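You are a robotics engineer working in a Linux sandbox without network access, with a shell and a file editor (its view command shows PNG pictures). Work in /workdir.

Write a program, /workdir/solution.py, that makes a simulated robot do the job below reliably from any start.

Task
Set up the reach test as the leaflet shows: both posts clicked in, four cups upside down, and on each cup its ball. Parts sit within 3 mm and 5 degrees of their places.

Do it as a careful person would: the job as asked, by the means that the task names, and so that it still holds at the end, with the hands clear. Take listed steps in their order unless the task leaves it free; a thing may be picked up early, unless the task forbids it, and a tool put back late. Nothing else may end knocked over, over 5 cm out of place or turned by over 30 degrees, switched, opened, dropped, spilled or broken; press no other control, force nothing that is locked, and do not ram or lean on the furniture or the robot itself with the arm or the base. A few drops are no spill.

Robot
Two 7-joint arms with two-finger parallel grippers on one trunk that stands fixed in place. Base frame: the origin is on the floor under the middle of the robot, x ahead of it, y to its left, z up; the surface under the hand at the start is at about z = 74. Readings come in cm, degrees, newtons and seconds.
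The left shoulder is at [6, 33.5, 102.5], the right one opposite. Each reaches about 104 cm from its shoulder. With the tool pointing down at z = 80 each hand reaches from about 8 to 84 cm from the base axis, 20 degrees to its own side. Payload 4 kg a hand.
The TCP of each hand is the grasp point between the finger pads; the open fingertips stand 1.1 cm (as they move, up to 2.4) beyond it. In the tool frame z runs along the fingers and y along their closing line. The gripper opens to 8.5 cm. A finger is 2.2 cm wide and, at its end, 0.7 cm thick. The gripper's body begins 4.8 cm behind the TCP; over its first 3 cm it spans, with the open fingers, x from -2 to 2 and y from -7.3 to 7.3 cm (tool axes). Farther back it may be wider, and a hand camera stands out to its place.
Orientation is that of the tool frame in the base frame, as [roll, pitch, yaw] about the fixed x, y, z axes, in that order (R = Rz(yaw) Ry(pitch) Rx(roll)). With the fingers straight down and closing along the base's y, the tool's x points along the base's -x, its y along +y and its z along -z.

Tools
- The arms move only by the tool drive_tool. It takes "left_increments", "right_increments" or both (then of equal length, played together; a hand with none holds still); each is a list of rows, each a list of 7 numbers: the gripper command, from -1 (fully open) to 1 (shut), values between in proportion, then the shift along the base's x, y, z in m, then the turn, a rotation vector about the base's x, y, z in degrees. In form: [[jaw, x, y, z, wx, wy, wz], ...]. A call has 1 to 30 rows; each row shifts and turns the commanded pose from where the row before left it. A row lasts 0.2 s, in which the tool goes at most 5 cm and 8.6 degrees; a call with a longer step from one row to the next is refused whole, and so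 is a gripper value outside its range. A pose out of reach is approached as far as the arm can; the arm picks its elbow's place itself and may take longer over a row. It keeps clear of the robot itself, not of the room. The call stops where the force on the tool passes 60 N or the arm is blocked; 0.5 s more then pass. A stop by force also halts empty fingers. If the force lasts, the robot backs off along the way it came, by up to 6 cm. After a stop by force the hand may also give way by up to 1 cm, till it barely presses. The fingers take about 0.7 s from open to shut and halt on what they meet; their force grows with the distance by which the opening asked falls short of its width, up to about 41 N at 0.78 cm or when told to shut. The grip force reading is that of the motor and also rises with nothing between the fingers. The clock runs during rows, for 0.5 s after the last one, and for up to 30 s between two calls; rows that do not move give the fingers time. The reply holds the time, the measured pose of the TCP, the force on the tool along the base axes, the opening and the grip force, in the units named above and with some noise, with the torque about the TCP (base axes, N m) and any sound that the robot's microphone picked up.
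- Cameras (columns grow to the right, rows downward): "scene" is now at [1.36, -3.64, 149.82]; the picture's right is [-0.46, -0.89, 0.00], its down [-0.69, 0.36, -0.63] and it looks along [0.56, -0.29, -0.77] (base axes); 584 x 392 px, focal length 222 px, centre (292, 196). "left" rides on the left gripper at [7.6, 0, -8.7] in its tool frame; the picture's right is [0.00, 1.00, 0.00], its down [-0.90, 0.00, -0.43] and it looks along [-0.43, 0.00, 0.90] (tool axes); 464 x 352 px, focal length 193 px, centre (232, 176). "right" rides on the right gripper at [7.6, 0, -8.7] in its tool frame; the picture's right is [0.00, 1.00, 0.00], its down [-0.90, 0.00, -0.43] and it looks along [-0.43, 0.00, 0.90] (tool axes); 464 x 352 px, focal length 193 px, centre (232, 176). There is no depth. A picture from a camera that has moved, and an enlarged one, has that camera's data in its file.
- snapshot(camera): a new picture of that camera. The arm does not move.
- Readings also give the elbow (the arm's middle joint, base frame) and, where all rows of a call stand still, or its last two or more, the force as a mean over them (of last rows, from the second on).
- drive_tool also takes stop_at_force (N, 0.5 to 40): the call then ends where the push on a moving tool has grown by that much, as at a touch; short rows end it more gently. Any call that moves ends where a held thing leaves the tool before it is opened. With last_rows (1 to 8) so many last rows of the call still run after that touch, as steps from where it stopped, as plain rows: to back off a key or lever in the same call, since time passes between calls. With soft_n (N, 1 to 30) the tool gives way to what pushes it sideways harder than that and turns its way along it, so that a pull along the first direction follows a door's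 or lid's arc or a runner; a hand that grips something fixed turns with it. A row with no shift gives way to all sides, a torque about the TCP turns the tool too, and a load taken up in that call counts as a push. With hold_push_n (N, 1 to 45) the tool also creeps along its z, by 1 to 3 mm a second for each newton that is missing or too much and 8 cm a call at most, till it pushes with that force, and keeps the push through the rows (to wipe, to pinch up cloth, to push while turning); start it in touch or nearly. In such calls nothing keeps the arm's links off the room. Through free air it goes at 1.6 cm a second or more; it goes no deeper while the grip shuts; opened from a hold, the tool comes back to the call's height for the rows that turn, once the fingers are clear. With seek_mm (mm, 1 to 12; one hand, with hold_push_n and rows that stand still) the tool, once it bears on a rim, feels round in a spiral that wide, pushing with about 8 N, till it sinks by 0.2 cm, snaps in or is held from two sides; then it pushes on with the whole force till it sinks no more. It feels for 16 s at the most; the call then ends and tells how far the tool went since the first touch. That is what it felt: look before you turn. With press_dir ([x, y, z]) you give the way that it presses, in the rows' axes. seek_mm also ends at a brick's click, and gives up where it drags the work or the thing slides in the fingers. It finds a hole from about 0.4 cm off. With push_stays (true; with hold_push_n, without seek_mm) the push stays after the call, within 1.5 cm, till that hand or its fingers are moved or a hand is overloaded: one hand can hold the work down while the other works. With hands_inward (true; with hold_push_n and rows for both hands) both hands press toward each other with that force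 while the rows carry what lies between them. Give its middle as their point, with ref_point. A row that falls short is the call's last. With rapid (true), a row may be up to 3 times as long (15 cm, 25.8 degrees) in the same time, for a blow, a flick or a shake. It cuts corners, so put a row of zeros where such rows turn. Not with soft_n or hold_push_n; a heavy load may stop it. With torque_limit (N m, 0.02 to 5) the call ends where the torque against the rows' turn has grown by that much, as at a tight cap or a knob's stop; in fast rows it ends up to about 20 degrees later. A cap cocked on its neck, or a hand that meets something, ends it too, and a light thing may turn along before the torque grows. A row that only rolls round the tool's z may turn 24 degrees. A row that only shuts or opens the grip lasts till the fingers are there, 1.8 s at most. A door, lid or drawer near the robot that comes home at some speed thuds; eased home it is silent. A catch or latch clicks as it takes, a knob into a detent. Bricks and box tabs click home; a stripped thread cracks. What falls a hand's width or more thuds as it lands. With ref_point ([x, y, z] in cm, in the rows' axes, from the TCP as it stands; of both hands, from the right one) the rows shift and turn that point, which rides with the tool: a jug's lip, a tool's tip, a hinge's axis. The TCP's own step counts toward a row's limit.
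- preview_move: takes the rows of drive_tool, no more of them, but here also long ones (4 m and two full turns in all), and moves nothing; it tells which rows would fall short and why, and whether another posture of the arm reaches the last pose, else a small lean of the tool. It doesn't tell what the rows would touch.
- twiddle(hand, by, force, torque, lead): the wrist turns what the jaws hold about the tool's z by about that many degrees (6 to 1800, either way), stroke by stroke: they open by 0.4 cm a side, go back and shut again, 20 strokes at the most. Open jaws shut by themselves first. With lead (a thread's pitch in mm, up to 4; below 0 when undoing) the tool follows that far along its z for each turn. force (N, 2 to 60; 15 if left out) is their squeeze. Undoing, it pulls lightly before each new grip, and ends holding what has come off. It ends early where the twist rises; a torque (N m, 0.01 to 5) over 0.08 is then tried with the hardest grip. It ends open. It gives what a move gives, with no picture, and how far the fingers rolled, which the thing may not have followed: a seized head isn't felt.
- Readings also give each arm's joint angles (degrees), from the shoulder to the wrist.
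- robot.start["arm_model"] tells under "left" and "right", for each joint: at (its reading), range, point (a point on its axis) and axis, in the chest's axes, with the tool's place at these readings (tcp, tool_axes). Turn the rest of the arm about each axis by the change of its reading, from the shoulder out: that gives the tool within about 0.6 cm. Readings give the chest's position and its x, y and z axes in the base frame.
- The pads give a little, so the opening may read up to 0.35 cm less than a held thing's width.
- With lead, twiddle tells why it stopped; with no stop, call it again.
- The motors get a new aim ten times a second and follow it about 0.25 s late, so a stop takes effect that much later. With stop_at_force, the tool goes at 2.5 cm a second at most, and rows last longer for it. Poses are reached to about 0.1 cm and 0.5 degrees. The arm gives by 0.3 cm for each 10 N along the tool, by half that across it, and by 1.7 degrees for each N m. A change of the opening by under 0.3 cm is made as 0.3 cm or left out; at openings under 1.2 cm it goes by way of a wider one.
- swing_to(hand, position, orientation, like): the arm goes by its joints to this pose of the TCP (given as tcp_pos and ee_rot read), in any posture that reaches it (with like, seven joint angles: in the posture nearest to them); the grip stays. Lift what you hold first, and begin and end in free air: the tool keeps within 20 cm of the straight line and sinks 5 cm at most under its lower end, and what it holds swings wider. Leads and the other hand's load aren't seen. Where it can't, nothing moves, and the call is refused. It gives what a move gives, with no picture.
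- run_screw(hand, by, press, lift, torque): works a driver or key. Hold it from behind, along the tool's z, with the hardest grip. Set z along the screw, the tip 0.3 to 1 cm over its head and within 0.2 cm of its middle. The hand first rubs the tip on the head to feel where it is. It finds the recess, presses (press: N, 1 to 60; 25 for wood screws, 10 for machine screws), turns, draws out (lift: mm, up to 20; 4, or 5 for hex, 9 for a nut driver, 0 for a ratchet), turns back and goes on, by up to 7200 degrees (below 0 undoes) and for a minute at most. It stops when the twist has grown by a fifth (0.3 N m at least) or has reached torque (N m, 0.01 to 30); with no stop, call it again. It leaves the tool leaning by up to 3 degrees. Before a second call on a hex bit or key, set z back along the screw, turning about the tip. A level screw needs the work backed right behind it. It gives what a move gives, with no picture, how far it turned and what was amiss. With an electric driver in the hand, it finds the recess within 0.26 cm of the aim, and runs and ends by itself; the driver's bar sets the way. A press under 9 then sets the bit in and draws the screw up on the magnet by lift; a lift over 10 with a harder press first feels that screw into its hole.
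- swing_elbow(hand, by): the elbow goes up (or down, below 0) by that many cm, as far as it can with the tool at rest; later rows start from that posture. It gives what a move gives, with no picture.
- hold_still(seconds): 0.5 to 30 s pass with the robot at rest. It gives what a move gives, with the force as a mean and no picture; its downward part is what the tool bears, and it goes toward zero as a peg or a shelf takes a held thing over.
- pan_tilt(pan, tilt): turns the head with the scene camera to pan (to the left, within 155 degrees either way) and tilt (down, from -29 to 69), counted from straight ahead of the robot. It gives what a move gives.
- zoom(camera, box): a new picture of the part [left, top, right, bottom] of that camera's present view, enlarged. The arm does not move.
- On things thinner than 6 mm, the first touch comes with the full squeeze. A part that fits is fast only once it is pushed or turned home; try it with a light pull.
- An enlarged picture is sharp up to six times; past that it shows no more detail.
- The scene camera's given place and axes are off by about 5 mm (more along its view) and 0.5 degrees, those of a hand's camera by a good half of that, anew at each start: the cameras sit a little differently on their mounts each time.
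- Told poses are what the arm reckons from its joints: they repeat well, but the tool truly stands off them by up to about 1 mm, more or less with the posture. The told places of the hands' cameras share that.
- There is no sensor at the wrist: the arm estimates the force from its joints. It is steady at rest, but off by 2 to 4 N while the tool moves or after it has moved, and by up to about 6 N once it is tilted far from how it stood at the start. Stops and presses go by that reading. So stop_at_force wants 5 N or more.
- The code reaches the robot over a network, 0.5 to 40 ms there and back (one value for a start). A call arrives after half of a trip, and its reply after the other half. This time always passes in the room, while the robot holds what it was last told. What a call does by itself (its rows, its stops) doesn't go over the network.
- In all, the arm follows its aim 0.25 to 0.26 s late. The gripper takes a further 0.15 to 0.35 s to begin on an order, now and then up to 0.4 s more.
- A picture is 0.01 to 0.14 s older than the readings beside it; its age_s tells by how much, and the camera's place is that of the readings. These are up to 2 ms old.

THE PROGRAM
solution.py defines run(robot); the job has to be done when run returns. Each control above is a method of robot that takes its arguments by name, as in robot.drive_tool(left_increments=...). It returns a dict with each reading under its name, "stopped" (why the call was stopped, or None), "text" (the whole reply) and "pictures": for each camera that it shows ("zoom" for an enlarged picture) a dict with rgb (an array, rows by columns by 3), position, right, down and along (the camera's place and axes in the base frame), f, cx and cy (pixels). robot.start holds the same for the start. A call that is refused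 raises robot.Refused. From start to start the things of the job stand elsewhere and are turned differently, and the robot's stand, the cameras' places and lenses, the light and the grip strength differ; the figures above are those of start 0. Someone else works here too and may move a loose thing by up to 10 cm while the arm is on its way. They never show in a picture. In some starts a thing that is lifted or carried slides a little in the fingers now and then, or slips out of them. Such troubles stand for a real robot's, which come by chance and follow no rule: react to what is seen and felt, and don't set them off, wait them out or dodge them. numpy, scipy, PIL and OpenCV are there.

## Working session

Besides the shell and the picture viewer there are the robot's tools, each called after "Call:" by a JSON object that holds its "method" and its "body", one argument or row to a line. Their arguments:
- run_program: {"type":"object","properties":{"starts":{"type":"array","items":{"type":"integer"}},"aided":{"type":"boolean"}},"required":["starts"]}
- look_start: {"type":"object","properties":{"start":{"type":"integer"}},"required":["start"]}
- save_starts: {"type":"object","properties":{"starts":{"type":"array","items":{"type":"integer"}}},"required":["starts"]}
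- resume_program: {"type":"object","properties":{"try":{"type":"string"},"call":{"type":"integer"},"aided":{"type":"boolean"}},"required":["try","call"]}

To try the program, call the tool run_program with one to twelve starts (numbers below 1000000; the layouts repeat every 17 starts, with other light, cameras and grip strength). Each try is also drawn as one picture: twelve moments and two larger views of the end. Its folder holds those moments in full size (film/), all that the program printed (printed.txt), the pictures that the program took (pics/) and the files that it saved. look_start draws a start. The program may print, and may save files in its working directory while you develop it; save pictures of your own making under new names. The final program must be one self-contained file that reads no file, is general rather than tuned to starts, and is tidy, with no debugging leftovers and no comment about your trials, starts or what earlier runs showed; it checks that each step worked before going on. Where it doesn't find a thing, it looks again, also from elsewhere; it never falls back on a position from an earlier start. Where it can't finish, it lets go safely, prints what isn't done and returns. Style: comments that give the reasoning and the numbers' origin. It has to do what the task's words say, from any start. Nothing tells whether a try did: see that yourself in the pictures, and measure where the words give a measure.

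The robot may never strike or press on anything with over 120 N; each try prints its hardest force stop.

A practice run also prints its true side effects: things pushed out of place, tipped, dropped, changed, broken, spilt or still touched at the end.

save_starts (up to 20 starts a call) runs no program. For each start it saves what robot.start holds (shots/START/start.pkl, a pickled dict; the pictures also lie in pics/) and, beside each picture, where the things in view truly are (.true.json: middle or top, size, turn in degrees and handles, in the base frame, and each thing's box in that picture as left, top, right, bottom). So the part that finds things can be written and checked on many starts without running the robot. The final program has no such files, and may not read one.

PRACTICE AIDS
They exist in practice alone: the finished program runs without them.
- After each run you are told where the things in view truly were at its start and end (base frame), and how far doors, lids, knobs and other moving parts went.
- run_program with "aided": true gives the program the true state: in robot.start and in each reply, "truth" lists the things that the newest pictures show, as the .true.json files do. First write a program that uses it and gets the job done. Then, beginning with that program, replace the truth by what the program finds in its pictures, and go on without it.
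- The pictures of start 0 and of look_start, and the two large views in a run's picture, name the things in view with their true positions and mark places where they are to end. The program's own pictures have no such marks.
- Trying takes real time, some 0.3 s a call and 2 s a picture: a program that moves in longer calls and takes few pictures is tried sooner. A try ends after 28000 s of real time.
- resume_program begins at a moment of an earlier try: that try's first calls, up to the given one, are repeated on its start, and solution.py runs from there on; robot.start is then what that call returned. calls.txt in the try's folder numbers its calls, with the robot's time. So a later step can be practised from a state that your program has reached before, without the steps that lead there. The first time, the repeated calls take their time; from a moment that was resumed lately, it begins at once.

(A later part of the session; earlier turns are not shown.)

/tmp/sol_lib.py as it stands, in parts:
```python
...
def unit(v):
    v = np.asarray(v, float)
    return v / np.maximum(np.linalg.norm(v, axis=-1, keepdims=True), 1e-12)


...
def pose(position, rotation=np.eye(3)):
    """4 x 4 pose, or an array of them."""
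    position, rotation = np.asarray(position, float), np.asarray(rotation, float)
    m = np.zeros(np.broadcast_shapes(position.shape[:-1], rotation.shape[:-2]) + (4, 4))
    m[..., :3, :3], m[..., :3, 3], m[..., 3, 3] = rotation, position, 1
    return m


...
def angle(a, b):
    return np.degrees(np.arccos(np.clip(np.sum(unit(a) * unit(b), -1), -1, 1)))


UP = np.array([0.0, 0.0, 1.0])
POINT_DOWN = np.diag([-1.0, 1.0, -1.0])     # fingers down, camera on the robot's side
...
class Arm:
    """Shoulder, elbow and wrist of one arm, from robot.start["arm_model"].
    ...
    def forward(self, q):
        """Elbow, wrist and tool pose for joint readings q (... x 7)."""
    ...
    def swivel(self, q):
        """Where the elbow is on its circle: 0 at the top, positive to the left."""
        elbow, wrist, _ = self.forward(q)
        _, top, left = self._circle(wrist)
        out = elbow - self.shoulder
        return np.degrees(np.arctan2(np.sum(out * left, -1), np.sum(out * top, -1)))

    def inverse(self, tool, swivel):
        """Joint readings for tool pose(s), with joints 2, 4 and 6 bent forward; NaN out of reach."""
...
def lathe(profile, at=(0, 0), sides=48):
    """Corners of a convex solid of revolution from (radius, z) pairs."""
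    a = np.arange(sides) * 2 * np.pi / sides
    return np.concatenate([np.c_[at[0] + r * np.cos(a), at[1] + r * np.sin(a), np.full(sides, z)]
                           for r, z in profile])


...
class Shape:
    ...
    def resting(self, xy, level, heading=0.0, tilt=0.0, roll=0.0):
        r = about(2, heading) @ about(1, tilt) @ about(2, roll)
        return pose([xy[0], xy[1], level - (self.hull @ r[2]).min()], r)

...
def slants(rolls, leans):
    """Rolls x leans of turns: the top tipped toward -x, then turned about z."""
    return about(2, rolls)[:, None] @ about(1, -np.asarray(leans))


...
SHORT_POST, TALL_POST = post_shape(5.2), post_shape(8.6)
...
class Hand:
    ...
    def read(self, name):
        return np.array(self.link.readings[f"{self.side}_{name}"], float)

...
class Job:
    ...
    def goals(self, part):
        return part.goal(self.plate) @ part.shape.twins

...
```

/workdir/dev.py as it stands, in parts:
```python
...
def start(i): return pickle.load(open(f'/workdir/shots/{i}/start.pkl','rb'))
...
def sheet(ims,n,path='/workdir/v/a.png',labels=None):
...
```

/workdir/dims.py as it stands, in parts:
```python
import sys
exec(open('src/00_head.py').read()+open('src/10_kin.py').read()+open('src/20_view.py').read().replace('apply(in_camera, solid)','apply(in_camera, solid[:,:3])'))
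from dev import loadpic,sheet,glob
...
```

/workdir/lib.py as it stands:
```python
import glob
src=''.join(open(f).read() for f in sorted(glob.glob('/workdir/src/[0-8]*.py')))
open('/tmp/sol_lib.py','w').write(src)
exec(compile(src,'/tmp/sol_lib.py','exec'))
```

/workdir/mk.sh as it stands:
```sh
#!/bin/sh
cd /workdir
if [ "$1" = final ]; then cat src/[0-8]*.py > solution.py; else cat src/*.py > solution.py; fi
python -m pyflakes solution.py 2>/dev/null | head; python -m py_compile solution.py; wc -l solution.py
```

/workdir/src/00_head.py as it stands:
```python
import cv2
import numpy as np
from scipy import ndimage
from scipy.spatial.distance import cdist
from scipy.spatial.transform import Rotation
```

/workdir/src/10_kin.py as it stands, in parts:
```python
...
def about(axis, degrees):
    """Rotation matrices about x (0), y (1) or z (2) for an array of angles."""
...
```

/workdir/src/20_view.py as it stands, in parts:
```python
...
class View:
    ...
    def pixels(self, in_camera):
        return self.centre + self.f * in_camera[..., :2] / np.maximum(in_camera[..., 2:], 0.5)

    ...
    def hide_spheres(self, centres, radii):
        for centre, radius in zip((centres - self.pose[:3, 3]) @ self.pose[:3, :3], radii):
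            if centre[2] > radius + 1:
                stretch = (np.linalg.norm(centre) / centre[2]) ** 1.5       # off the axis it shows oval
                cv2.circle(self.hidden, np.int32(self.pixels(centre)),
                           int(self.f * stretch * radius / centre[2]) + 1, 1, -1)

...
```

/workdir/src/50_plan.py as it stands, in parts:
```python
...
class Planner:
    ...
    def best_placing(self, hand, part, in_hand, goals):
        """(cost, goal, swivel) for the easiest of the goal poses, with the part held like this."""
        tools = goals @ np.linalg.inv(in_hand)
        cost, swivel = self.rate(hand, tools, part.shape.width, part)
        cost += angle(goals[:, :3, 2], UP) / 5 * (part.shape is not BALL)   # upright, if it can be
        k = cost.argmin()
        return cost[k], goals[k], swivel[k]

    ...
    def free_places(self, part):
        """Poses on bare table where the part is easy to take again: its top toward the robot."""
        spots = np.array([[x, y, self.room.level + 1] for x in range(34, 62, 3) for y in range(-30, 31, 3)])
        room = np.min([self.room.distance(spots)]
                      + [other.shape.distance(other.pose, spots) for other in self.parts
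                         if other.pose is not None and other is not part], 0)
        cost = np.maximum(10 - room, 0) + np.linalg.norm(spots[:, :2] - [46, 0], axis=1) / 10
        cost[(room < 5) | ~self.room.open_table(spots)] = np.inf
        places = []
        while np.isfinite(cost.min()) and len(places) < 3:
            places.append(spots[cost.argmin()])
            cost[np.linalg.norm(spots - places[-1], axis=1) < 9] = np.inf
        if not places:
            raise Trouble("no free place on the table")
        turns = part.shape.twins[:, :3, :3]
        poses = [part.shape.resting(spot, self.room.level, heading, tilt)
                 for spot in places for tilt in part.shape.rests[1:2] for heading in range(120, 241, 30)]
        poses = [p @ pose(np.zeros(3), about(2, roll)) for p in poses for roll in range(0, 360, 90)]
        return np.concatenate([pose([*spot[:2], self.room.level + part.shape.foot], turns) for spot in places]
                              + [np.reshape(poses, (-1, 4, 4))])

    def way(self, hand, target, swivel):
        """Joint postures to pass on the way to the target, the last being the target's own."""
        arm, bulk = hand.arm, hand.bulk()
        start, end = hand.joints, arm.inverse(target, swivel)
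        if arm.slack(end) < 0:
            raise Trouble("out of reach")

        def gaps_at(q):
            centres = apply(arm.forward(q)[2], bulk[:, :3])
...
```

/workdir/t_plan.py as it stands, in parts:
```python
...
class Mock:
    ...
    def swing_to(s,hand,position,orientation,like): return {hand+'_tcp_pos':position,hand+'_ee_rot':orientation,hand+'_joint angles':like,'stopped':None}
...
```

```bash
cd /workdir && cat > ed.py <<'EOF'
def sub(f,a,b):
    f='/workdir/src/'+f; s=open(f).read(); assert s.count(a)==1,(f,a,s.count(a)); open(f,'w').write(s.replace(a,b))
def block(f,a,b,new):
    """replace from a up to (not incl.) b"""
    f='/workdir/src/'+f; s=open(f).read(); i=s.index(a); j=s.index(b,i+1) if b else len(s); open(f,'w').write(s[:i]+new+s[j:])
EOF
python - <<'EOF'
from ed import *
block('20_view.py','    def hide_spheres','    def outline','''    def hide_spheres(self, centres, radii):
        local = (centres - self.pose[:3, 3]) @ self.pose[:3, :3]
        across = unit(np.cross(local, UP + 1e-3))
        frames = np.stack([across, np.cross(unit(local), across), unit(local)], 1)
        for rim in local[:, None] + radii[:, None, None] * lathe([(1.05, 0)], sides=16) @ frames:
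            if rim[:, 2].min() > 1:
                cv2.fillConvexPoly(self.hidden, np.int32(self.pixels(rim)), 1)

''')
EOF
python t_plan.py 1 2 3 4 5 6 & python t_plan.py 7 8 9 10 11 12; wait
```

```text
7 [190.1 129.5 432.  291.9]: | talp 8 r r-104 l-32 | shop 4 r r-10 l30 | yelc 4 l r9 l15 | blac 4 l r-142 l30 | redc 3 l r-143 l30 | purc 4 r r-3 l30 | blub 5 r r-137 l30 | pinb 5 r r-76 l30 | whib 7 r r96 l15 | yelb 5 r r-82 l30 8s
1 [197.7 117.8 446.5 284.8]: | talp inf reloc 19 r r35 l28 ->[34.  -6.  76.7] | talp 5 l r-150 l-17 | shop 3 r r59 l30 | yelc 4 r r68 l30 | blac 4 r r66 l15 | redc 4 r r100 l30 | purc 4 r r-21 l30 | blub 5 r r-55 l30 | pinb 5 r r-139 l30 | whib 5 r r159 l15 | yelb 5 r r-82 l15 9s
8 [214.1 131.9 410.2 263.5]: | talp 6 r r133 l-17 | shop 4 l r-0 l30 | yelc 4 l r-52 l30 | blac 4 r r81 l15 | redc 4 l r-113 l30 | purc 4 r r99 l15 | blub 6 r r111 l15 | pinb 5 r r-114 l30 | whib 5 l r6 l30 | yelb 5 r r-52 l30 8s
2 [192.8 132.4 427.5 289.9]: | talp 6 l r152 l-17 | shop 3 l r9 l30 | yelc 4 l r-82 l15 | blac 4 l r-109 l30 | redc 3 l r-144 l30 | purc 4 l r-94 l30 | blub 5 r r-150 l30 | pinb 5 r r-141 l30 | whib 5 r r-80 l15 | yelb 6 r r-97 l30 7s
3 [192.7 108.1 459.6 287.2]: | talp inf reloc 18 r r20 l28 ->[40.  -9.  76.7] | talp 5 l r120 l-17 | shop 3 r r-19 l30 | yelc 4 r r53 l30 | blac 4 r r98 l15 | redc 4 r r98 l30 | purc 4 r r-8 l30 | blub 4 r r-116 l30 | pinb 5 r r-72 l30 | whib 8 r r-1 l30 | yelb 6 r r5 l15 7s
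9 [180.9 127.6 445.  304.9]: | talp 25 reloc 22 r r-140 l-17 ->[34.  27.  81.7] | talp 2 r r120 l30 | shop 3 l r-90 l30 | yelc 4 l r-98 l15 | blac 4 l r-141 l30 | redc 3 l r-140 l30 | purc 4 l r-96 l30 | blub 5 r r-95 l15 | pinb 5 r r-115 l30 | whib 11 r r97 l30 | yelb 4 r r-140 l30 9s
4 [199.8 137.3 417.6 283.6]: | talp 26 reloc 22 r r-86 l-17 ->[37.  21.  81.7] | talp 2 r r120 l30 | shop 4 r r-11 l30 | yelc 4 l r7 l15 | blac 4 r r5 l30 | redc 3 l r-145 l30 | purc 4 r r-3 l30 | blub 5 r r-75 l30 | pinb 5 r r-98 l30 | whib 7 l r5 l15 | yelb 5 r r-129 l30 9s
10 [186.5 132.1 425.9 292.8]: | talp 9 l r-90 l-17 | shop 3 r r-24 l30 | yelc 4 l r-82 l15 | blac 4 l r-94 l30 | redc 3 l r-125 l30 | purc 4 l r-85 l30 | blub 5 r r-71 l30 | pinb 5 r r-38 l30 | whib 6 r r112 l15 | yelb 9 r r94 l15 8s
5 [195.5 135.3 423.5 288.4]: | talp 13 l r20 l-32 | shop 3 l r6 l30 | yelc 4 l r-80 l30 | blac 4 r r161 l15 | redc 3 l r-124 l30 | purc 4 l r-85 l30 | blub 5 l r1 l30 | pinb 5 r r94 l15 | whib 5 r r96 l30 | yelb 5 r r-82 l30 8s
11 [177.6 126.6 431.6 297.1]: | talp inf reloc 23 r r-116 l13 ->[34.   9.  76.7] | talp 7 r r150 l-32 | shop 3 r r138 l30 | yelc 4 l r24 l15 | blac 4 l r-145 l30 | redc 4 l r-78 l30 | purc 4 l r-90 l30 | blub 5 r r-105 l30 | pinb 5 r r-84 l30 | whib 5 r r75 l30 | yelb 5 l r-4 l30 9s
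6 [200.6 138.6 418.5 284.9]: | talp inf reloc 18 l r-46 l28 ->[34.   9.  76.7] | talp 8 r r120 l-32 | shop 4 r r104 l30 | yelc 4 l r-142 l15 | blac 4 l r-155 l30 | redc 3 l r-112 l30 | purc 4 l r-82 l30 | blub 6 r r93 l15 | pinb 5 r r-145 l15 | whib 5 r r-113 l30 | yelb 5 r r-97 l15 8s
12 [202.7 112.  430.6 265. ]: | talp inf reloc 21 l r6 l28 ->[37.  12.  76.7] | talp 6 r r-150 l-17 | shop inf reloc 4 r r-31 l15 ->[37.  -9.  78.2] | shop 3 r r150 l30 | yelc 4 r r-6 l30 | blac 3 r r120 l30 | redc 3 l r-113 l30 | purc 4 l r-84 l30 | blub 5 r r-161 l30 | pinb 4 r r-70 l30 | whib 5 r r-65 l30 | yelb 5 r r-22 l30 8s
```

```bash
cd /workdir && python - <<'EOF'
from ed import *
sub('50_plan.py','angle(goals[:, :3, 2], UP) / 5 *','angle(goals[:, :3, 2], UP) / 20 *')
block('50_plan.py','        turns = part.shape.twins[:, :3, :3]','    def way(','''        # On its 2 cm peg the tall post would tip too easily.
        tilts = part.shape.rests[part.shape is TALL_POST:2]
        poses = []
        for spot, tilt in product(places, tilts):
            if tilt:
                poses += [part.shape.resting(spot, self.room.level, heading, tilt, roll)
                          for heading, roll in product(range(120, 241, 30), (0, 90, 180, 270))]
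            else:
                poses += list(part.shape.resting(spot, self.room.level) @ part.shape.twins)
        return np.array(poses)

''')
sub('00_head.py','import cv2','from itertools import product\n\nimport cv2')
EOF
python t_plan.py 4 9 | cut -c1-150; ./mk.sh
```

```text
4 [199.8 137.3 417.6 283.6]: | talp 26 reloc 16 r r94 l2 ->[37.  12.  76.7] | talp 8 r r120 l-32 | shop 4 r r-11 l30 | yelc 4 l r7 l15 | blac 4 r r5 l
9 [180.9 127.6 445.  304.9]: | talp 25 reloc 13 r r-140 l13 ->[ 37.  -24.   76.7] | talp 6 l r180 l-17 | shop 3 l r-90 l30 | yelc 4 l r-98 l15 | blac 
1340 solution.py
```

Call:
{"method": "run_program", "body": {
  "starts": [0]
}}

```text
start 0: the program ran to its end; ended at 71 s after 40 calls; force stops 0; side effects: wt post far is still touched; picture: runs/010_start0/film.png
truly, at the start (base frame, cm): target cup middle [47.7, 6.0, 76.2], turned 93.0 degrees; target ball middle [38.7, -18.4, 76.0], turned -66.0 degrees; target cup middle [68.5, 3.7, 76.2], turned 121.0 degrees; target ball middle [69.6, -24.4, 76.0], turned 69.0 degrees; target cup middle [60.4, 5.0, 76.2], turned 103.0 degrees; target ball middle [54.4, -23.8, 76.0], turned -176.0 degrees; target cup middle [36.0, 1.9, 76.2], turned 92.0 degrees; target ball middle [64.5, -40.6, 76.0], turned 0.0 degrees; short post middle [37.4, -7.3, 76.6], turned 106.0 degrees; tall post middle [67.0, -14.5, 75.9], turned 140.0 degrees; ball holder middle [59.0, -30.5, 74.5], turned -90.0 degrees; gripper finger middle [49.1, 29.0, 75.8], turned -90.0 degrees; gripper finger middle [53.9, 29.0, 75.8], turned -90.0 degrees; finger stand middle [51.5, 29.5, 74.7], turned -90.0 degrees; joint pin middle [48.9, 38.5, 74.8], turned -90.0 degrees; gripper palm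 middle [68.5, 27.7, 76.3], turned -90.0 degrees
truly, at the end (base frame, cm): target cup middle [47.7, 6.0, 76.2], turned 93.0 degrees; target ball middle [38.7, -18.4, 76.0], turned -66.0 degrees; target cup middle [68.5, 3.7, 76.2], turned 121.0 degrees; target ball middle [69.6, -24.4, 76.0], turned 69.0 degrees; target cup middle [60.4, 5.0, 76.2], turned 103.0 degrees; target ball middle [54.4, -23.8, 76.0], turned -176.0 degrees; target cup middle [36.0, 1.9, 76.2], turned 92.0 degrees; target ball middle [64.5, -40.6, 76.0], turned 0.0 degrees; short post middle [37.4, -7.3, 76.6], turned 106.0 degrees; tall post middle [67.0, -14.5, 81.9], turned 137.0 degrees; reach test leaflet middle [86.2, -17.7, 87.3], turned -92.0 degrees; ball holder middle [59.0, -30.5, 74.5], turned -90.0 degrees; gripper finger middle [53.9, 29.0, 75.8], turned -90.0 degrees; gripper finger middle [49.1, 29.0, 75.8], turned -90.0 degrees; joint pin middle [48.9, 38.5, 74.8], turned -90.0 degrees; finger stand middle [51.5, 29.5, 74.7], turned -90.0 degrees
ilt 77 seated=True cost inf  (0.0)
[31 56s] best_picking tall post at [ 69.45 -16.64  76.71] tilt 77 seated=False cost 6.7 right [ 69.07 -16.32  77.64] roll -40 lean 28 sw 0 (0.2)
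[32 61s] grip 6.98 -> 7.06 F 0.0 (0.0)
[32 61s] way right [ 69.07 -16.32  83.64] roll -40 lean 28 sw 0 legs 1 (0.0)
[34 65s]   fit#3 approach blue x=[ 0.13 -0.08 -0.04 -0.09] sup=0.98 vis=1.00
[37 68s]   fit#4 pick blue x=[ 0.02  0.02 -0.04  0.02] sup=0.98 vis=0.97
[38 70s] grip 0.00 -> 5.36 F 41.2 (0.0)
[39 71s] way right [37.2  23.54 83.63] roll 120 lean 28 sw -15 legs 2 (0.0)
Traceback (most recent call last):
  File "solution.py", line 682, in call
    reply = getattr(self.robot, control)(**arguments)
Refused: it found no way there; nothing moved

The above exception was the direct cause of the following exception:

Traceback (most recent call last):
  File "solution.py", line 1338, in run
    try: job.run()
         ~~~~~~~^^
  File "solution.py", line 1278, in run
    self.transfer(part)
    ~~~~~~~~~~~~~^^^^^^
  File "solution.py", line 1266, in transfer
    self.set_down(hand)
    ~~~~~~~~~~~~~^^^^^^
  File "solution.py", line 1214, in set_down
    goal = self.carry(hand, self.planner.free_places(part))
  File "solution.py", line 1195, in carry
    self.planner.go(hand, shifted(goal @ np.linalg.inv(hand.in_hand), HOVER * UP), swivel)
    ~~~~~~~~~~~~~~~^^^^^^^^^^^^^^^^^^^^^^^^^^^^^^^^^^^^^^^^^^^^^^^^^^^^^^^^^^^^^^^^^^^^^^^
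  File "solution.py", line 937, in go
    hand.swing(hand.arm.forward(q)[2], q)
    ~~~~~~~~~~^^^^^^^^^^^^^^^^^^^^^^^^^^^
  File "solution.py", line 772, in swing
    stopped = self.link.call(
              ~~~~~~~~~~~~~~^
  File "solution.py", line 1293, in _lcall
    r = _call(self, control, **a)
  File "solution.py", line 684, in call
    raise Trouble(f"{control} was refused: {refusal}") from refusal
<run_path>.Trouble: swing_to was refused: it found no way there; nothing moved
[40 71s] placed 0
```

```bash
cd /workdir && head -32 runs/010_start0/printed.txt | cut -c1-260; ls runs/010_start0; cat > sh.py <<'EOF'
import sys,glob
from dev import *
# usage: sh.py run ncols scale patterns...
run=glob.glob('runs/'+sys.argv[1])[0]; n=int(sys.argv[2]); sc=float(sys.argv[3])
fs=[f for p in sys.argv[4:] for f in sorted(glob.glob(f'{run}/{p}')) if not f.endswith('json')]
sheet([cv2.resize(np.array(Image.open(f).convert('RGB')),None,fx=sc,fy=sc,interpolation=cv2.INTER_AREA) for f in fs],n,labels=[os.path.basename(f)[:-4] for f in fs])
EOF
python sh.py 010_start0 3 1 'f002*' 'f003*' 'f004*'; cp v/a.png v/b.png; python sh.py 010_start0 1 0.8 'f001*'
```

```text
[2 1s] way left [ 52.  34. 114.] roll 60 lean -0 sw 0 legs 1 (0.0)
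[3 4s] way right [ 52. -34. 114.] roll -60 lean -0 sw 0 legs 1 (0.0)
[6 7s] survey missing [] (2.3)
[6 7s] way left [58.41 -7.88 93.24] roll 75 lean -0 sw 0 legs 1 (0.0)
[8 13s] way left [54.09 -9.67 93.24] roll 150 lean -0 sw 0 legs 1 (0.0)
[10 18s] way left [ 48.73 -16.61  90.67] roll 30 lean 45 sw 30 legs 4 (0.1)
[15 29s] way left [ 47.38 -11.59  90.67] roll -0 lean 45 sw 30 legs 1 (0.0)
[17 31s] way left [ 52.  34. 114.] roll 60 lean -0 sw 0 legs 2 (0.0)
[19 37s] way right [ 59.34 -14.91  93.24] roll -60 lean -0 sw 0 legs 1 (0.0)
[21 39s] way right [ 54.09 -13.51  93.24] roll -150 lean -0 sw 0 legs 1 (0.0)
[23 45s] way right [55.95 -6.09 92.74] roll -75 lean 30 sw 0 legs 1 (0.0)
[25 48s] way right [47.72 -8.99 90.67] roll -15 lean 45 sw -15 legs 1 (0.0)
[27 52s] way right [ 52. -34. 114.] roll -60 lean -0 sw 0 legs 1 (0.0)
[28 56s]   fit#1 calibrate blue x=[-0.58  0.37  0.1   0.18  0.32 -0.49 -0.48 -0.53  0.33 -0.1  -0.13  0.12 -0.75  0.15 -0.36  0.04] sup=0.90 vis=1.00
[29 56s]   fit#2 calibrate blue x=[ 0.02  0.42  0.13 -0.4  -0.25 -0.23] sup=1.00 vis=1.00
[29 56s] calibrate plate [ 56.07 -11.06  75.25] (3.1)
[31 56s] survey missing [] (1.6)
[31 56s] best_picking tall post at [ 69.45 -16.64  76.71] tilt 77 seated=True cost inf  (0.0)
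[31 56s] best_picking tall post at [ 69.45 -16.64  76.71] tilt 77 seated=False cost 6.7 right [ 69.07 -16.32  77.64] roll -40 lean 28 sw 0 (0.2)
[32 61s] grip 6.98 -> 7.06 F 0.0 (0.0)
[32 61s] way right [ 69.07 -16.32  83.64] roll -40 lean 28 sw 0 legs 1 (0.0)
[34 65s]   fit#3 approach blue x=[ 0.13 -0.08 -0.04 -0.09] sup=0.98 vis=1.00
[37 68s]   fit#4 pick blue x=[ 0.02  0.02 -0.04  0.02] sup=0.98 vis=0.97
[38 70s] grip 0.00 -> 5.36 F 41.2 (0.0)
[39 71s] way right [37.2  23.54 83.63] roll 120 lean 28 sw -15 legs 2 (0.0)
Traceback (most recent call last):
  File "solution.py", line 682, in call
    reply = getattr(self.robot, control)(**arguments)
calls.txt
f001_calibrate.jpg
f002_calibrate.jpg
f003_approach.jpg
f004_pick.jpg
film
film.png
pics
printed.txt
solution.py
state31.pkl
state6.pkl
```

View /workdir/v/a.png

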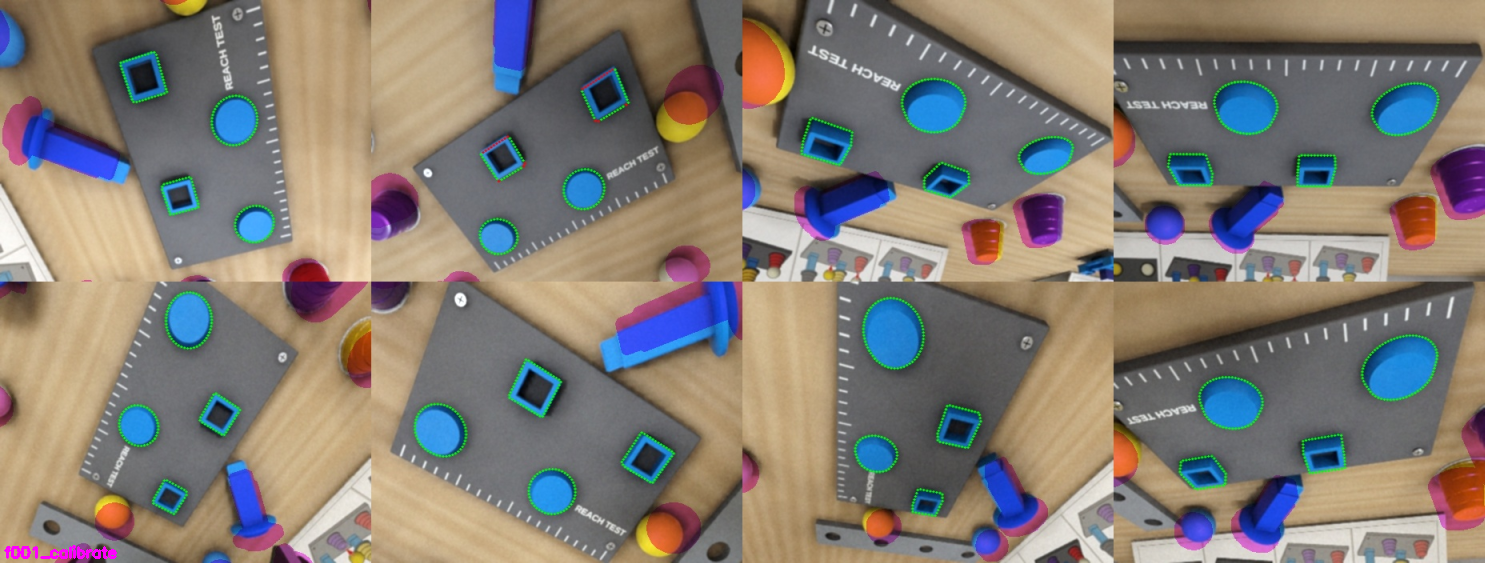

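View /workdir/v/b.png

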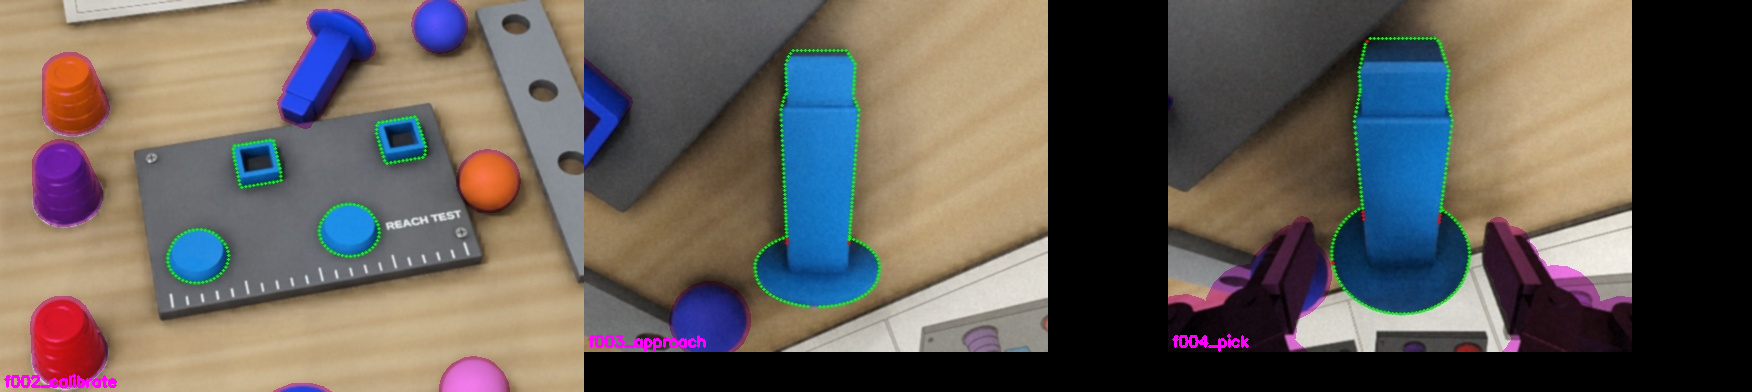

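```bash
cd /workdir && tail -12 runs/010_start0/calls.txt | cut -c1-420
```

```text
28 56.4 s swing_to
29 58.6 s zoom
30 58.7 s snapshot
31 58.7 s zoom
32 61.4 s drive_tool
33 64.6 s swing_to
34 64.6 s zoom
35 65.3 s drive_tool
36 68.2 s drive_tool
37 68.2 s zoom
38 70.1 s drive_tool
39 71.2 s drive_tool
```

```bash
cd /workdir && cat > t_leg.py <<'EOF'
from dev import *
from lib import *
np.set_printoptions(precision=1,suppress=True,linewidth=200)
st=start(0); A=Arm(st['arm_model']['right'],np.array(st['chest position']))
T=lambda p,r,l: pose(p,slants([r],[l])[0,0]@POINT_DOWN)
a=A.inverse(T([69.2,-16.4,83.6],-40,28),0); b=A.inverse(T([37.2,23.54,83.63],120,28),-15)
for q in np.linspace(a,b,9):
    e,w,t=A.forward(q); print(q,e,w,t[:3,3],A.swivel(q).round())
EOF
python t_leg.py
```

```text
[26.9 51.   0.  74.1 35.  48.8 91. ] [ 35.1 -18.7 129. ] [ 58.1  -7.1 110.9] [ 69.2 -16.4  83.6] -0.0
[28.5 51.2 -2.4 74.  28.7 48.6 67.1] [ 34.8 -17.9 128.9] [ 56.8  -4.5 110.8] [ 66.2 -10.9  82. ] -2.0
[30.1 51.4 -4.7 73.9 22.4 48.3 43.2] [ 34.4 -17.  128.8] [ 55.3  -2.  110.7] [62.9 -5.4 80.9] -4.0
[31.7 51.6 -7.1 73.7 16.  48.1 19.3] [ 34.1 -16.2 128.6] [ 53.8   0.4 110.6] [59.2  0.  80.2] -6.0
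[33.3 51.8 -9.4 73.6  9.7 47.8 -4.6] [ 33.6 -15.4 128.5] [ 52.1   2.7 110.6] [55.2  5.3 79.9] -7.0
[ 34.9  52.  -11.8  73.5   3.4  47.6 -28.5] [ 33.2 -14.5 128.4] [ 50.4   4.9 110.6] [51.  10.3 80.2] -9.0
[ 36.5  52.2 -14.1  73.3  -3.   47.3 -52.4] [ 32.8 -13.7 128.3] [ 48.5   7.  110.7] [46.5 15.  80.9] -11.0
[ 38.1  52.4 -16.5  73.2  -9.3  47.1 -76.3] [ 32.3 -13.  128.2] [ 46.5   9.  110.8] [41.9 19.5 82. ] -13.0
[  39.7   52.6  -18.8   73.1  -15.6   46.8 -100.2] [ 31.8 -12.2 128. ] [ 44.5  11.  111. ] [37.2 23.5 83.6] -15.0
```

```bash
cd /workdir && cat src/00_head.py src/10_kin.py > solution.py && cat >> solution.py <<'EOF'
import pickle,os
np.set_printoptions(precision=1,suppress=True,linewidth=200)
def run(robot):
    print(os.getcwd(), os.path.exists('/workdir/shots/0/start.pkl'), 'arm_model' in robot.start, list(robot.start.get('pictures',{})))
    r=robot.start
    A=Arm(pickle.load(open('/workdir/shots/0/start.pkl','rb'))['arm_model']['right'] if 'arm_model' not in r else r['arm_model']['right'],np.array(r['chest position']))
    T=lambda p,r,l: pose(p,about(2,r)@about(1,-l)@POINT_DOWN)
    print(r['right_tcp_pos'],r['right_joint angles'])
    def sw(t,s):
        q=A.inverse(t,s)
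        try:
            r=robot.swing_to(hand='right',position=t[:3,3].tolist(),orientation=Rotation.from_matrix(t[:3,:3]).as_euler('xyz',True).tolist(),like=q.tolist())
            print('ok',r['time_s'],r['right_tcp_pos'],q,r['right_joint angles'],r['stopped']); return True
        except robot.Refused as e: print('REF',t[:3,3],e)
    if not sw(T([37.2,23.5,88.6],120,28),-15):
        sw(T([37.2,23.5,95.6],120,28),-15)
    sw(T([69.2,-16.4,88.6],-40,28),0)
    sw(T([69.2,-16.4,95.6],-40,28),0)
    sw(T([37.2,23.5,95.6],120,28),-15)
    sw(T([37.2,23.5,83.6],120,28),-15)
EOF
```

```text
(no output)
```

Call:
{"method": "resume_program", "body": {
  "try": "010_start0",
  "call": 39
}}

```text
start 0: the program ran to its end; ended at 73 s after 6 calls; force stops 0; side effects: wt post far is still touched; picture: runs/011_start0/film.png
truly, at the start (base frame, cm): target cup middle [47.7, 6.0, 76.2], turned 93.0 degrees; target ball middle [38.7, -18.4, 76.0], turned -66.0 degrees; target cup middle [68.5, 3.7, 76.2], turned 121.0 degrees; target ball middle [69.6, -24.4, 76.0], turned 69.0 degrees; target cup middle [60.4, 5.0, 76.2], turned 103.0 degrees; target ball middle [54.4, -23.8, 76.0], turned -176.0 degrees; target cup middle [36.0, 1.9, 76.2], turned 92.0 degrees; target ball middle [64.5, -40.6, 76.0], turned 0.0 degrees; short post middle [37.4, -7.3, 76.6], turned 106.0 degrees; tall post middle [67.0, -14.5, 75.9], turned 140.0 degrees; ball holder middle [59.0, -30.5, 74.5], turned -90.0 degrees; gripper finger middle [49.1, 29.0, 75.8], turned -90.0 degrees; gripper finger middle [53.9, 29.0, 75.8], turned -90.0 degrees; finger stand middle [51.5, 29.5, 74.7], turned -90.0 degrees; joint pin middle [48.9, 38.5, 74.8], turned -90.0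 degrees; gripper palm middle [68.5, 27.7, 76.3], turned -90.0 degrees
truly, at the end (base frame, cm): target cup middle [47.7, 6.0, 76.2], turned 93.0 degrees; target ball middle [38.7, -18.4, 76.0], turned -66.0 degrees; target cup middle [68.5, 3.7, 76.2], turned 121.0 degrees; target ball middle [69.6, -24.4, 76.0], turned 69.0 degrees; target cup middle [60.4, 5.0, 76.2], turned 103.0 degrees; target ball middle [54.4, -23.8, 76.0], turned -176.0 degrees; target cup middle [36.0, 1.9, 76.2], turned 92.0 degrees; target ball middle [64.5, -40.6, 76.0], turned 0.0 degrees; short post middle [37.4, -7.3, 76.6], turned 106.0 degrees; tall post middle [67.0, -14.5, 93.9], turned 137.0 degrees; reach test leaflet middle [86.2, -17.7, 87.3], turned -92.0 degrees; ball holder middle [59.0, -30.5, 74.5], turned -90.0 degrees; gripper finger middle [53.9, 29.0, 75.8], turned -90.0 degrees; gripper finger middle [49.1, 29.0, 75.8], turned -90.0 degrees; joint pin middle [48.9, 38.5, 74.8], turned -90.0 degrees; finger stand middle [51.5, 29.5, 74.7], turned -90.0 degrees
/workdir/runs/011_start0 True True []
[69.16, -16.37, 83.53] [25.8, 50.9, -1.1, 74.4, 36.1, 49.0, 90.5]
REF [37.2 23.5 88.6] it found no way there; nothing moved
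REF [37.2 23.5 95.6] it found no way there; nothing moved
ok 72.1 [69.17, -16.43, 88.62] [26.9 47.2  0.  71.7 32.3 54.  95.4] [25.9, 47.0, -0.9, 72.0, 33.1, 54.1, 95.1] None
ok 73.2 [69.21, -16.4, 95.57] [ 26.9  43.    0.   66.2  29.2  62.4 101.2] [26.5, 42.9, 0.2, 66.4, 29.0, 62.2, 101.5] None
REF [37.2 23.5 95.6] it found no way there; nothing moved
REF [37.2 23.5 83.6] it found no way there; nothing moved
```

```bash
cd /workdir && python - <<'EOF'
s=open('solution.py').read()
i=s.index("    if not sw(T([37.2")
s=s[:i]+'''    home=T([69.2,-16.4,95.6],-40,28)
    def quiet(t,s): 
        if sw(t,s): sw(home,0)
    sw(home,0)
    quiet(T([60,-16,95.6],120,28),0)
    quiet(T([37.2,23.5,95.6],-40,0),-15)
    quiet(T([37.2,13,95.6],120,28),-15)
    quiet(T([37.2,3,95.6],120,28),-15)
    quiet(T([37.2,3,95.6],120,28),15)
    quiet(T([55,5.3,92],-150,28),0)
    try: print(robot.preview_move(right_increments=[[1,-.32,.399,0,0,0,-100],[1,0,0,0,0,0,-100]])['text'])
    except Exception as e: print(e)
    print(robot.swing_to(hand='left',position=[45,55,114],orientation=[180,0,-120])['left_tcp_pos'])
    quiet(T([37.2,23.5,95.6],120,28),-15)
'''
open('solution.py','w').write(s)
EOF
```

```text
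(no output)
```

Call:
{"method": "resume_program", "body": {
  "try": "010_start0",
  "call": 39
}}

```text
start 0: the program ran to its end; ended at 118 s after 13 calls; force stops 0; side effects: wt post far is still touched; picture: runs/012_start0/film.png
truly, at the start (base frame, cm): target cup middle [47.7, 6.0, 76.2], turned 93.0 degrees; target ball middle [38.7, -18.4, 76.0], turned -66.0 degrees; target cup middle [68.5, 3.7, 76.2], turned 121.0 degrees; target ball middle [69.6, -24.4, 76.0], turned 69.0 degrees; target cup middle [60.4, 5.0, 76.2], turned 103.0 degrees; target ball middle [54.4, -23.8, 76.0], turned -176.0 degrees; target cup middle [36.0, 1.9, 76.2], turned 92.0 degrees; target ball middle [64.5, -40.6, 76.0], turned 0.0 degrees; short post middle [37.4, -7.3, 76.6], turned 106.0 degrees; tall post middle [67.0, -14.5, 75.9], turned 140.0 degrees; ball holder middle [59.0, -30.5, 74.5], turned -90.0 degrees; gripper finger middle [49.1, 29.0, 75.8], turned -90.0 degrees; gripper finger middle [53.9, 29.0, 75.8], turned -90.0 degrees; finger stand middle [51.5, 29.5, 74.7], turned -90.0 degrees; joint pin middle [48.9, 38.5, 74.8], turned -90.0 degrees; gripper palm middle [68.5, 27.7, 76.3], turned -90.0 degrees
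truly, at the end (base frame, cm): target cup middle [47.7, 6.0, 76.2], turned 93.0 degrees; target ball middle [38.7, -18.4, 76.0], turned -66.0 degrees; target cup middle [68.5, 3.7, 76.2], turned 121.0 degrees; target ball middle [69.6, -24.4, 76.0], turned 69.0 degrees; target cup middle [60.4, 5.0, 76.2], turned 103.0 degrees; target ball middle [54.4, -23.8, 76.0], turned -176.0 degrees; target cup middle [36.0, 1.9, 76.2], turned 92.0 degrees; target ball middle [64.5, -40.6, 76.0], turned 0.0 degrees; short post middle [37.4, -7.3, 76.6], turned 106.0 degrees; tall post middle [66.9, -14.5, 93.8], turned 137.0 degrees; reach test leaflet middle [86.2, -17.7, 87.3], turned -92.0 degrees; ball holder middle [59.0, -30.5, 74.5], turned -90.0 degrees; small servo middle [48.0, 48.5, 75.2], turned -90.0 degrees; upper arm link middle [70.0, 52.9, 81.2], turned -90.0 degrees; joint pin middle [48.9, 43.5, 74.8], turned -90.0 degrees; joint pin middle [48.9, 38.5, 74.8], turned -90.0 degrees
/workdir/runs/012_start0 True True []
[69.16, -16.37, 83.53] [25.8, 50.9, -1.1, 74.4, 36.1, 49.0, 90.5]
ok 72.5 [69.16, -16.38, 95.58] [ 26.9  43.    0.   66.2  29.2  62.4 101.2] [26.4, 42.7, 0.2, 66.6, 28.8, 61.9, 101.8] None
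REF [ 60.  -16.   95.6] it found no way there; nothing moved
ok 75.1 [37.12, 23.46, 95.61] [ 56.   53.6 -17.5  39.4  14.1  88.3  72.9] [56.0, 52.8, -15.9, 41.2, 12.5, 87.0, 73.8] None
ok 77.7 [69.17, -16.42, 95.59] [ 26.9  43.    0.   66.2  29.2  62.4 101.2] [25.9, 42.7, -1.0, 67.0, 30.2, 61.9, 100.9] None
REF [37.2 13.  95.6] it found no way there; nothing moved
ok 87.8 [37.2, 3.01, 95.61] [ 12.4  29.1 -29.   96.3 -17.3  55.  -88.1] [13.7, 29.2, -25.9, 96.0, -19.0, 55.7, -85.7] None
ok 98.0 [69.25, -16.42, 95.65] [ 26.9  43.    0.   66.2  29.2  62.4 101.2] [25.8, 43.0, -1.2, 66.2, 30.0, 62.7, 101.1] None
ok 107.0 [37.2, 2.97, 95.57] [ 51.4  29.1  29.   96.3 -45.5  68.3 -63.7] [49.4, 27.6, 26.5, 97.6, -43.8, 67.5, -64.2] None
ok 116.0 [69.13, -16.4, 95.58] [ 26.9  43.    0.   66.2  29.2  62.4 101.2] [26.6, 42.7, 0.1, 66.8, 29.5, 62.0, 101.2] None
REF [55.   5.3 92. ] NaN is not a number from -1000 to 1000
right hand would fall short: row 1, 2 (row 1: joint 6 at its end (1 is at the shoulder); short by 23.5 cm and 47.0 degrees; another posture of the arm reaches the last pose)
[45.01, 55.07, 114.04]
REF [37.2 23.5 95.6] it found no way there; nothing moved
```

```bash
cd /workdir && cat > t_leg.py <<'EOF'
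from dev import *
from lib import *
np.set_printoptions(precision=1,suppress=True,linewidth=200)
st=start(0); A=Arm(st['arm_model']['right'],np.array(st['chest position']))
T=lambda p,r,l: pose(p,slants([r],[l])[0,0]@POINT_DOWN)
def show(tag,a,b):
    q=np.linspace(a,b,41); e,w,t=A.forward(q); tr=t[:,:3,3]
    aside=np.linalg.norm(tr-np.linspace(tr[0],tr[-1],41),axis=1).max()
    print(tag,b-a,'aside %.1f sink %.1f below-line %.1f'%(aside,tr[[0,-1],2].min()-tr[:,2].min(),(np.linspace(tr[0,2],tr[-1,2],41)-tr[:,2]).max()),'tilt',angle(t[::10,:3,2],-UP))
lo=A.inverse(T([69.2,-16.4,83.6],-40,28),0); h=A.inverse(T([69.2,-16.4,95.6],-40,28),0)
for tag,a,p,r,l,s in [('REF',lo,[37.2,23.5,88.6],120,28,-15),('REF',lo,[37.2,23.5,95.6],120,28,-15),('REF',h,[37.2,23.5,95.6],120,28,-15),('REF',h,[37.2,23.5,83.6],120,28,-15),('REF',h,[60,-16,95.6],120,28,0),('ok',h,[37.2,23.5,95.6],-40,0,-15),('REF',h,[37.2,13,95.6],120,28,-15),('ok',h,[37.2,3,95.6],120,28,-15),('ok',h,[37.2,3,95.6],120,28,15)]:
    show(tag,a,A.inverse(T(p,r,l),s))
EOF
python t_leg.py
```

```text
REF [  12.5   -2.1  -19.6   -3.5  -49.4    3.6 -194.3] aside 4.7 sink 1.5 below-line 3.7 tilt [28.  16.   7.8 15.2 28. ]
REF [  12.5   -6.2  -20.3   -9.   -48.2   12.4 -198.5] aside 5.1 sink 0.0 below-line 3.7 tilt [28.  16.7  8.4 15.  28. ]
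REF [  12.5    1.7  -20.3   -1.   -42.3   -1.1 -208.7] aside 5.1 sink 3.5 below-line 3.5 tilt [28.  16.2  9.3 16.1 28. ]
REF [  12.7    9.6  -18.8    7.   -44.8  -15.6 -201.3] aside 5.1 sink 0.0 below-line 3.7 tilt [28.  15.2  8.6 16.6 28. ]
REF [ -22.3    4.5   -0.    -9.   -54.3   26.  -162.2] aside 4.6 sink 3.6 below-line 3.6 tilt [28.  15.   3.  13.6 28. ]
ok [ 29.1  10.6 -17.5 -26.8 -15.1  26.  -28.3] aside 5.5 sink 0.8 below-line 0.8 tilt [28.  21.9 15.1  7.8  0. ]
REF [  -0.1   -7.4  -24.4   17.6  -44.8   -6.3 -199.4] aside 4.4 sink 3.7 below-line 3.7 tilt [28.  14.5  7.5 16.3 28. ]
ok [ -14.6  -13.9  -29.    30.1  -46.5   -7.4 -189.3] aside 3.9 sink 3.8 below-line 3.8 tilt [28.  13.   6.  16.7 28. ]
ok [  24.5  -13.9   29.    30.1  -74.7    6.  -164.9] aside 4.7 sink 3.9 below-line 3.9 tilt [28.  14.5  1.9 13.5 28. ]
```

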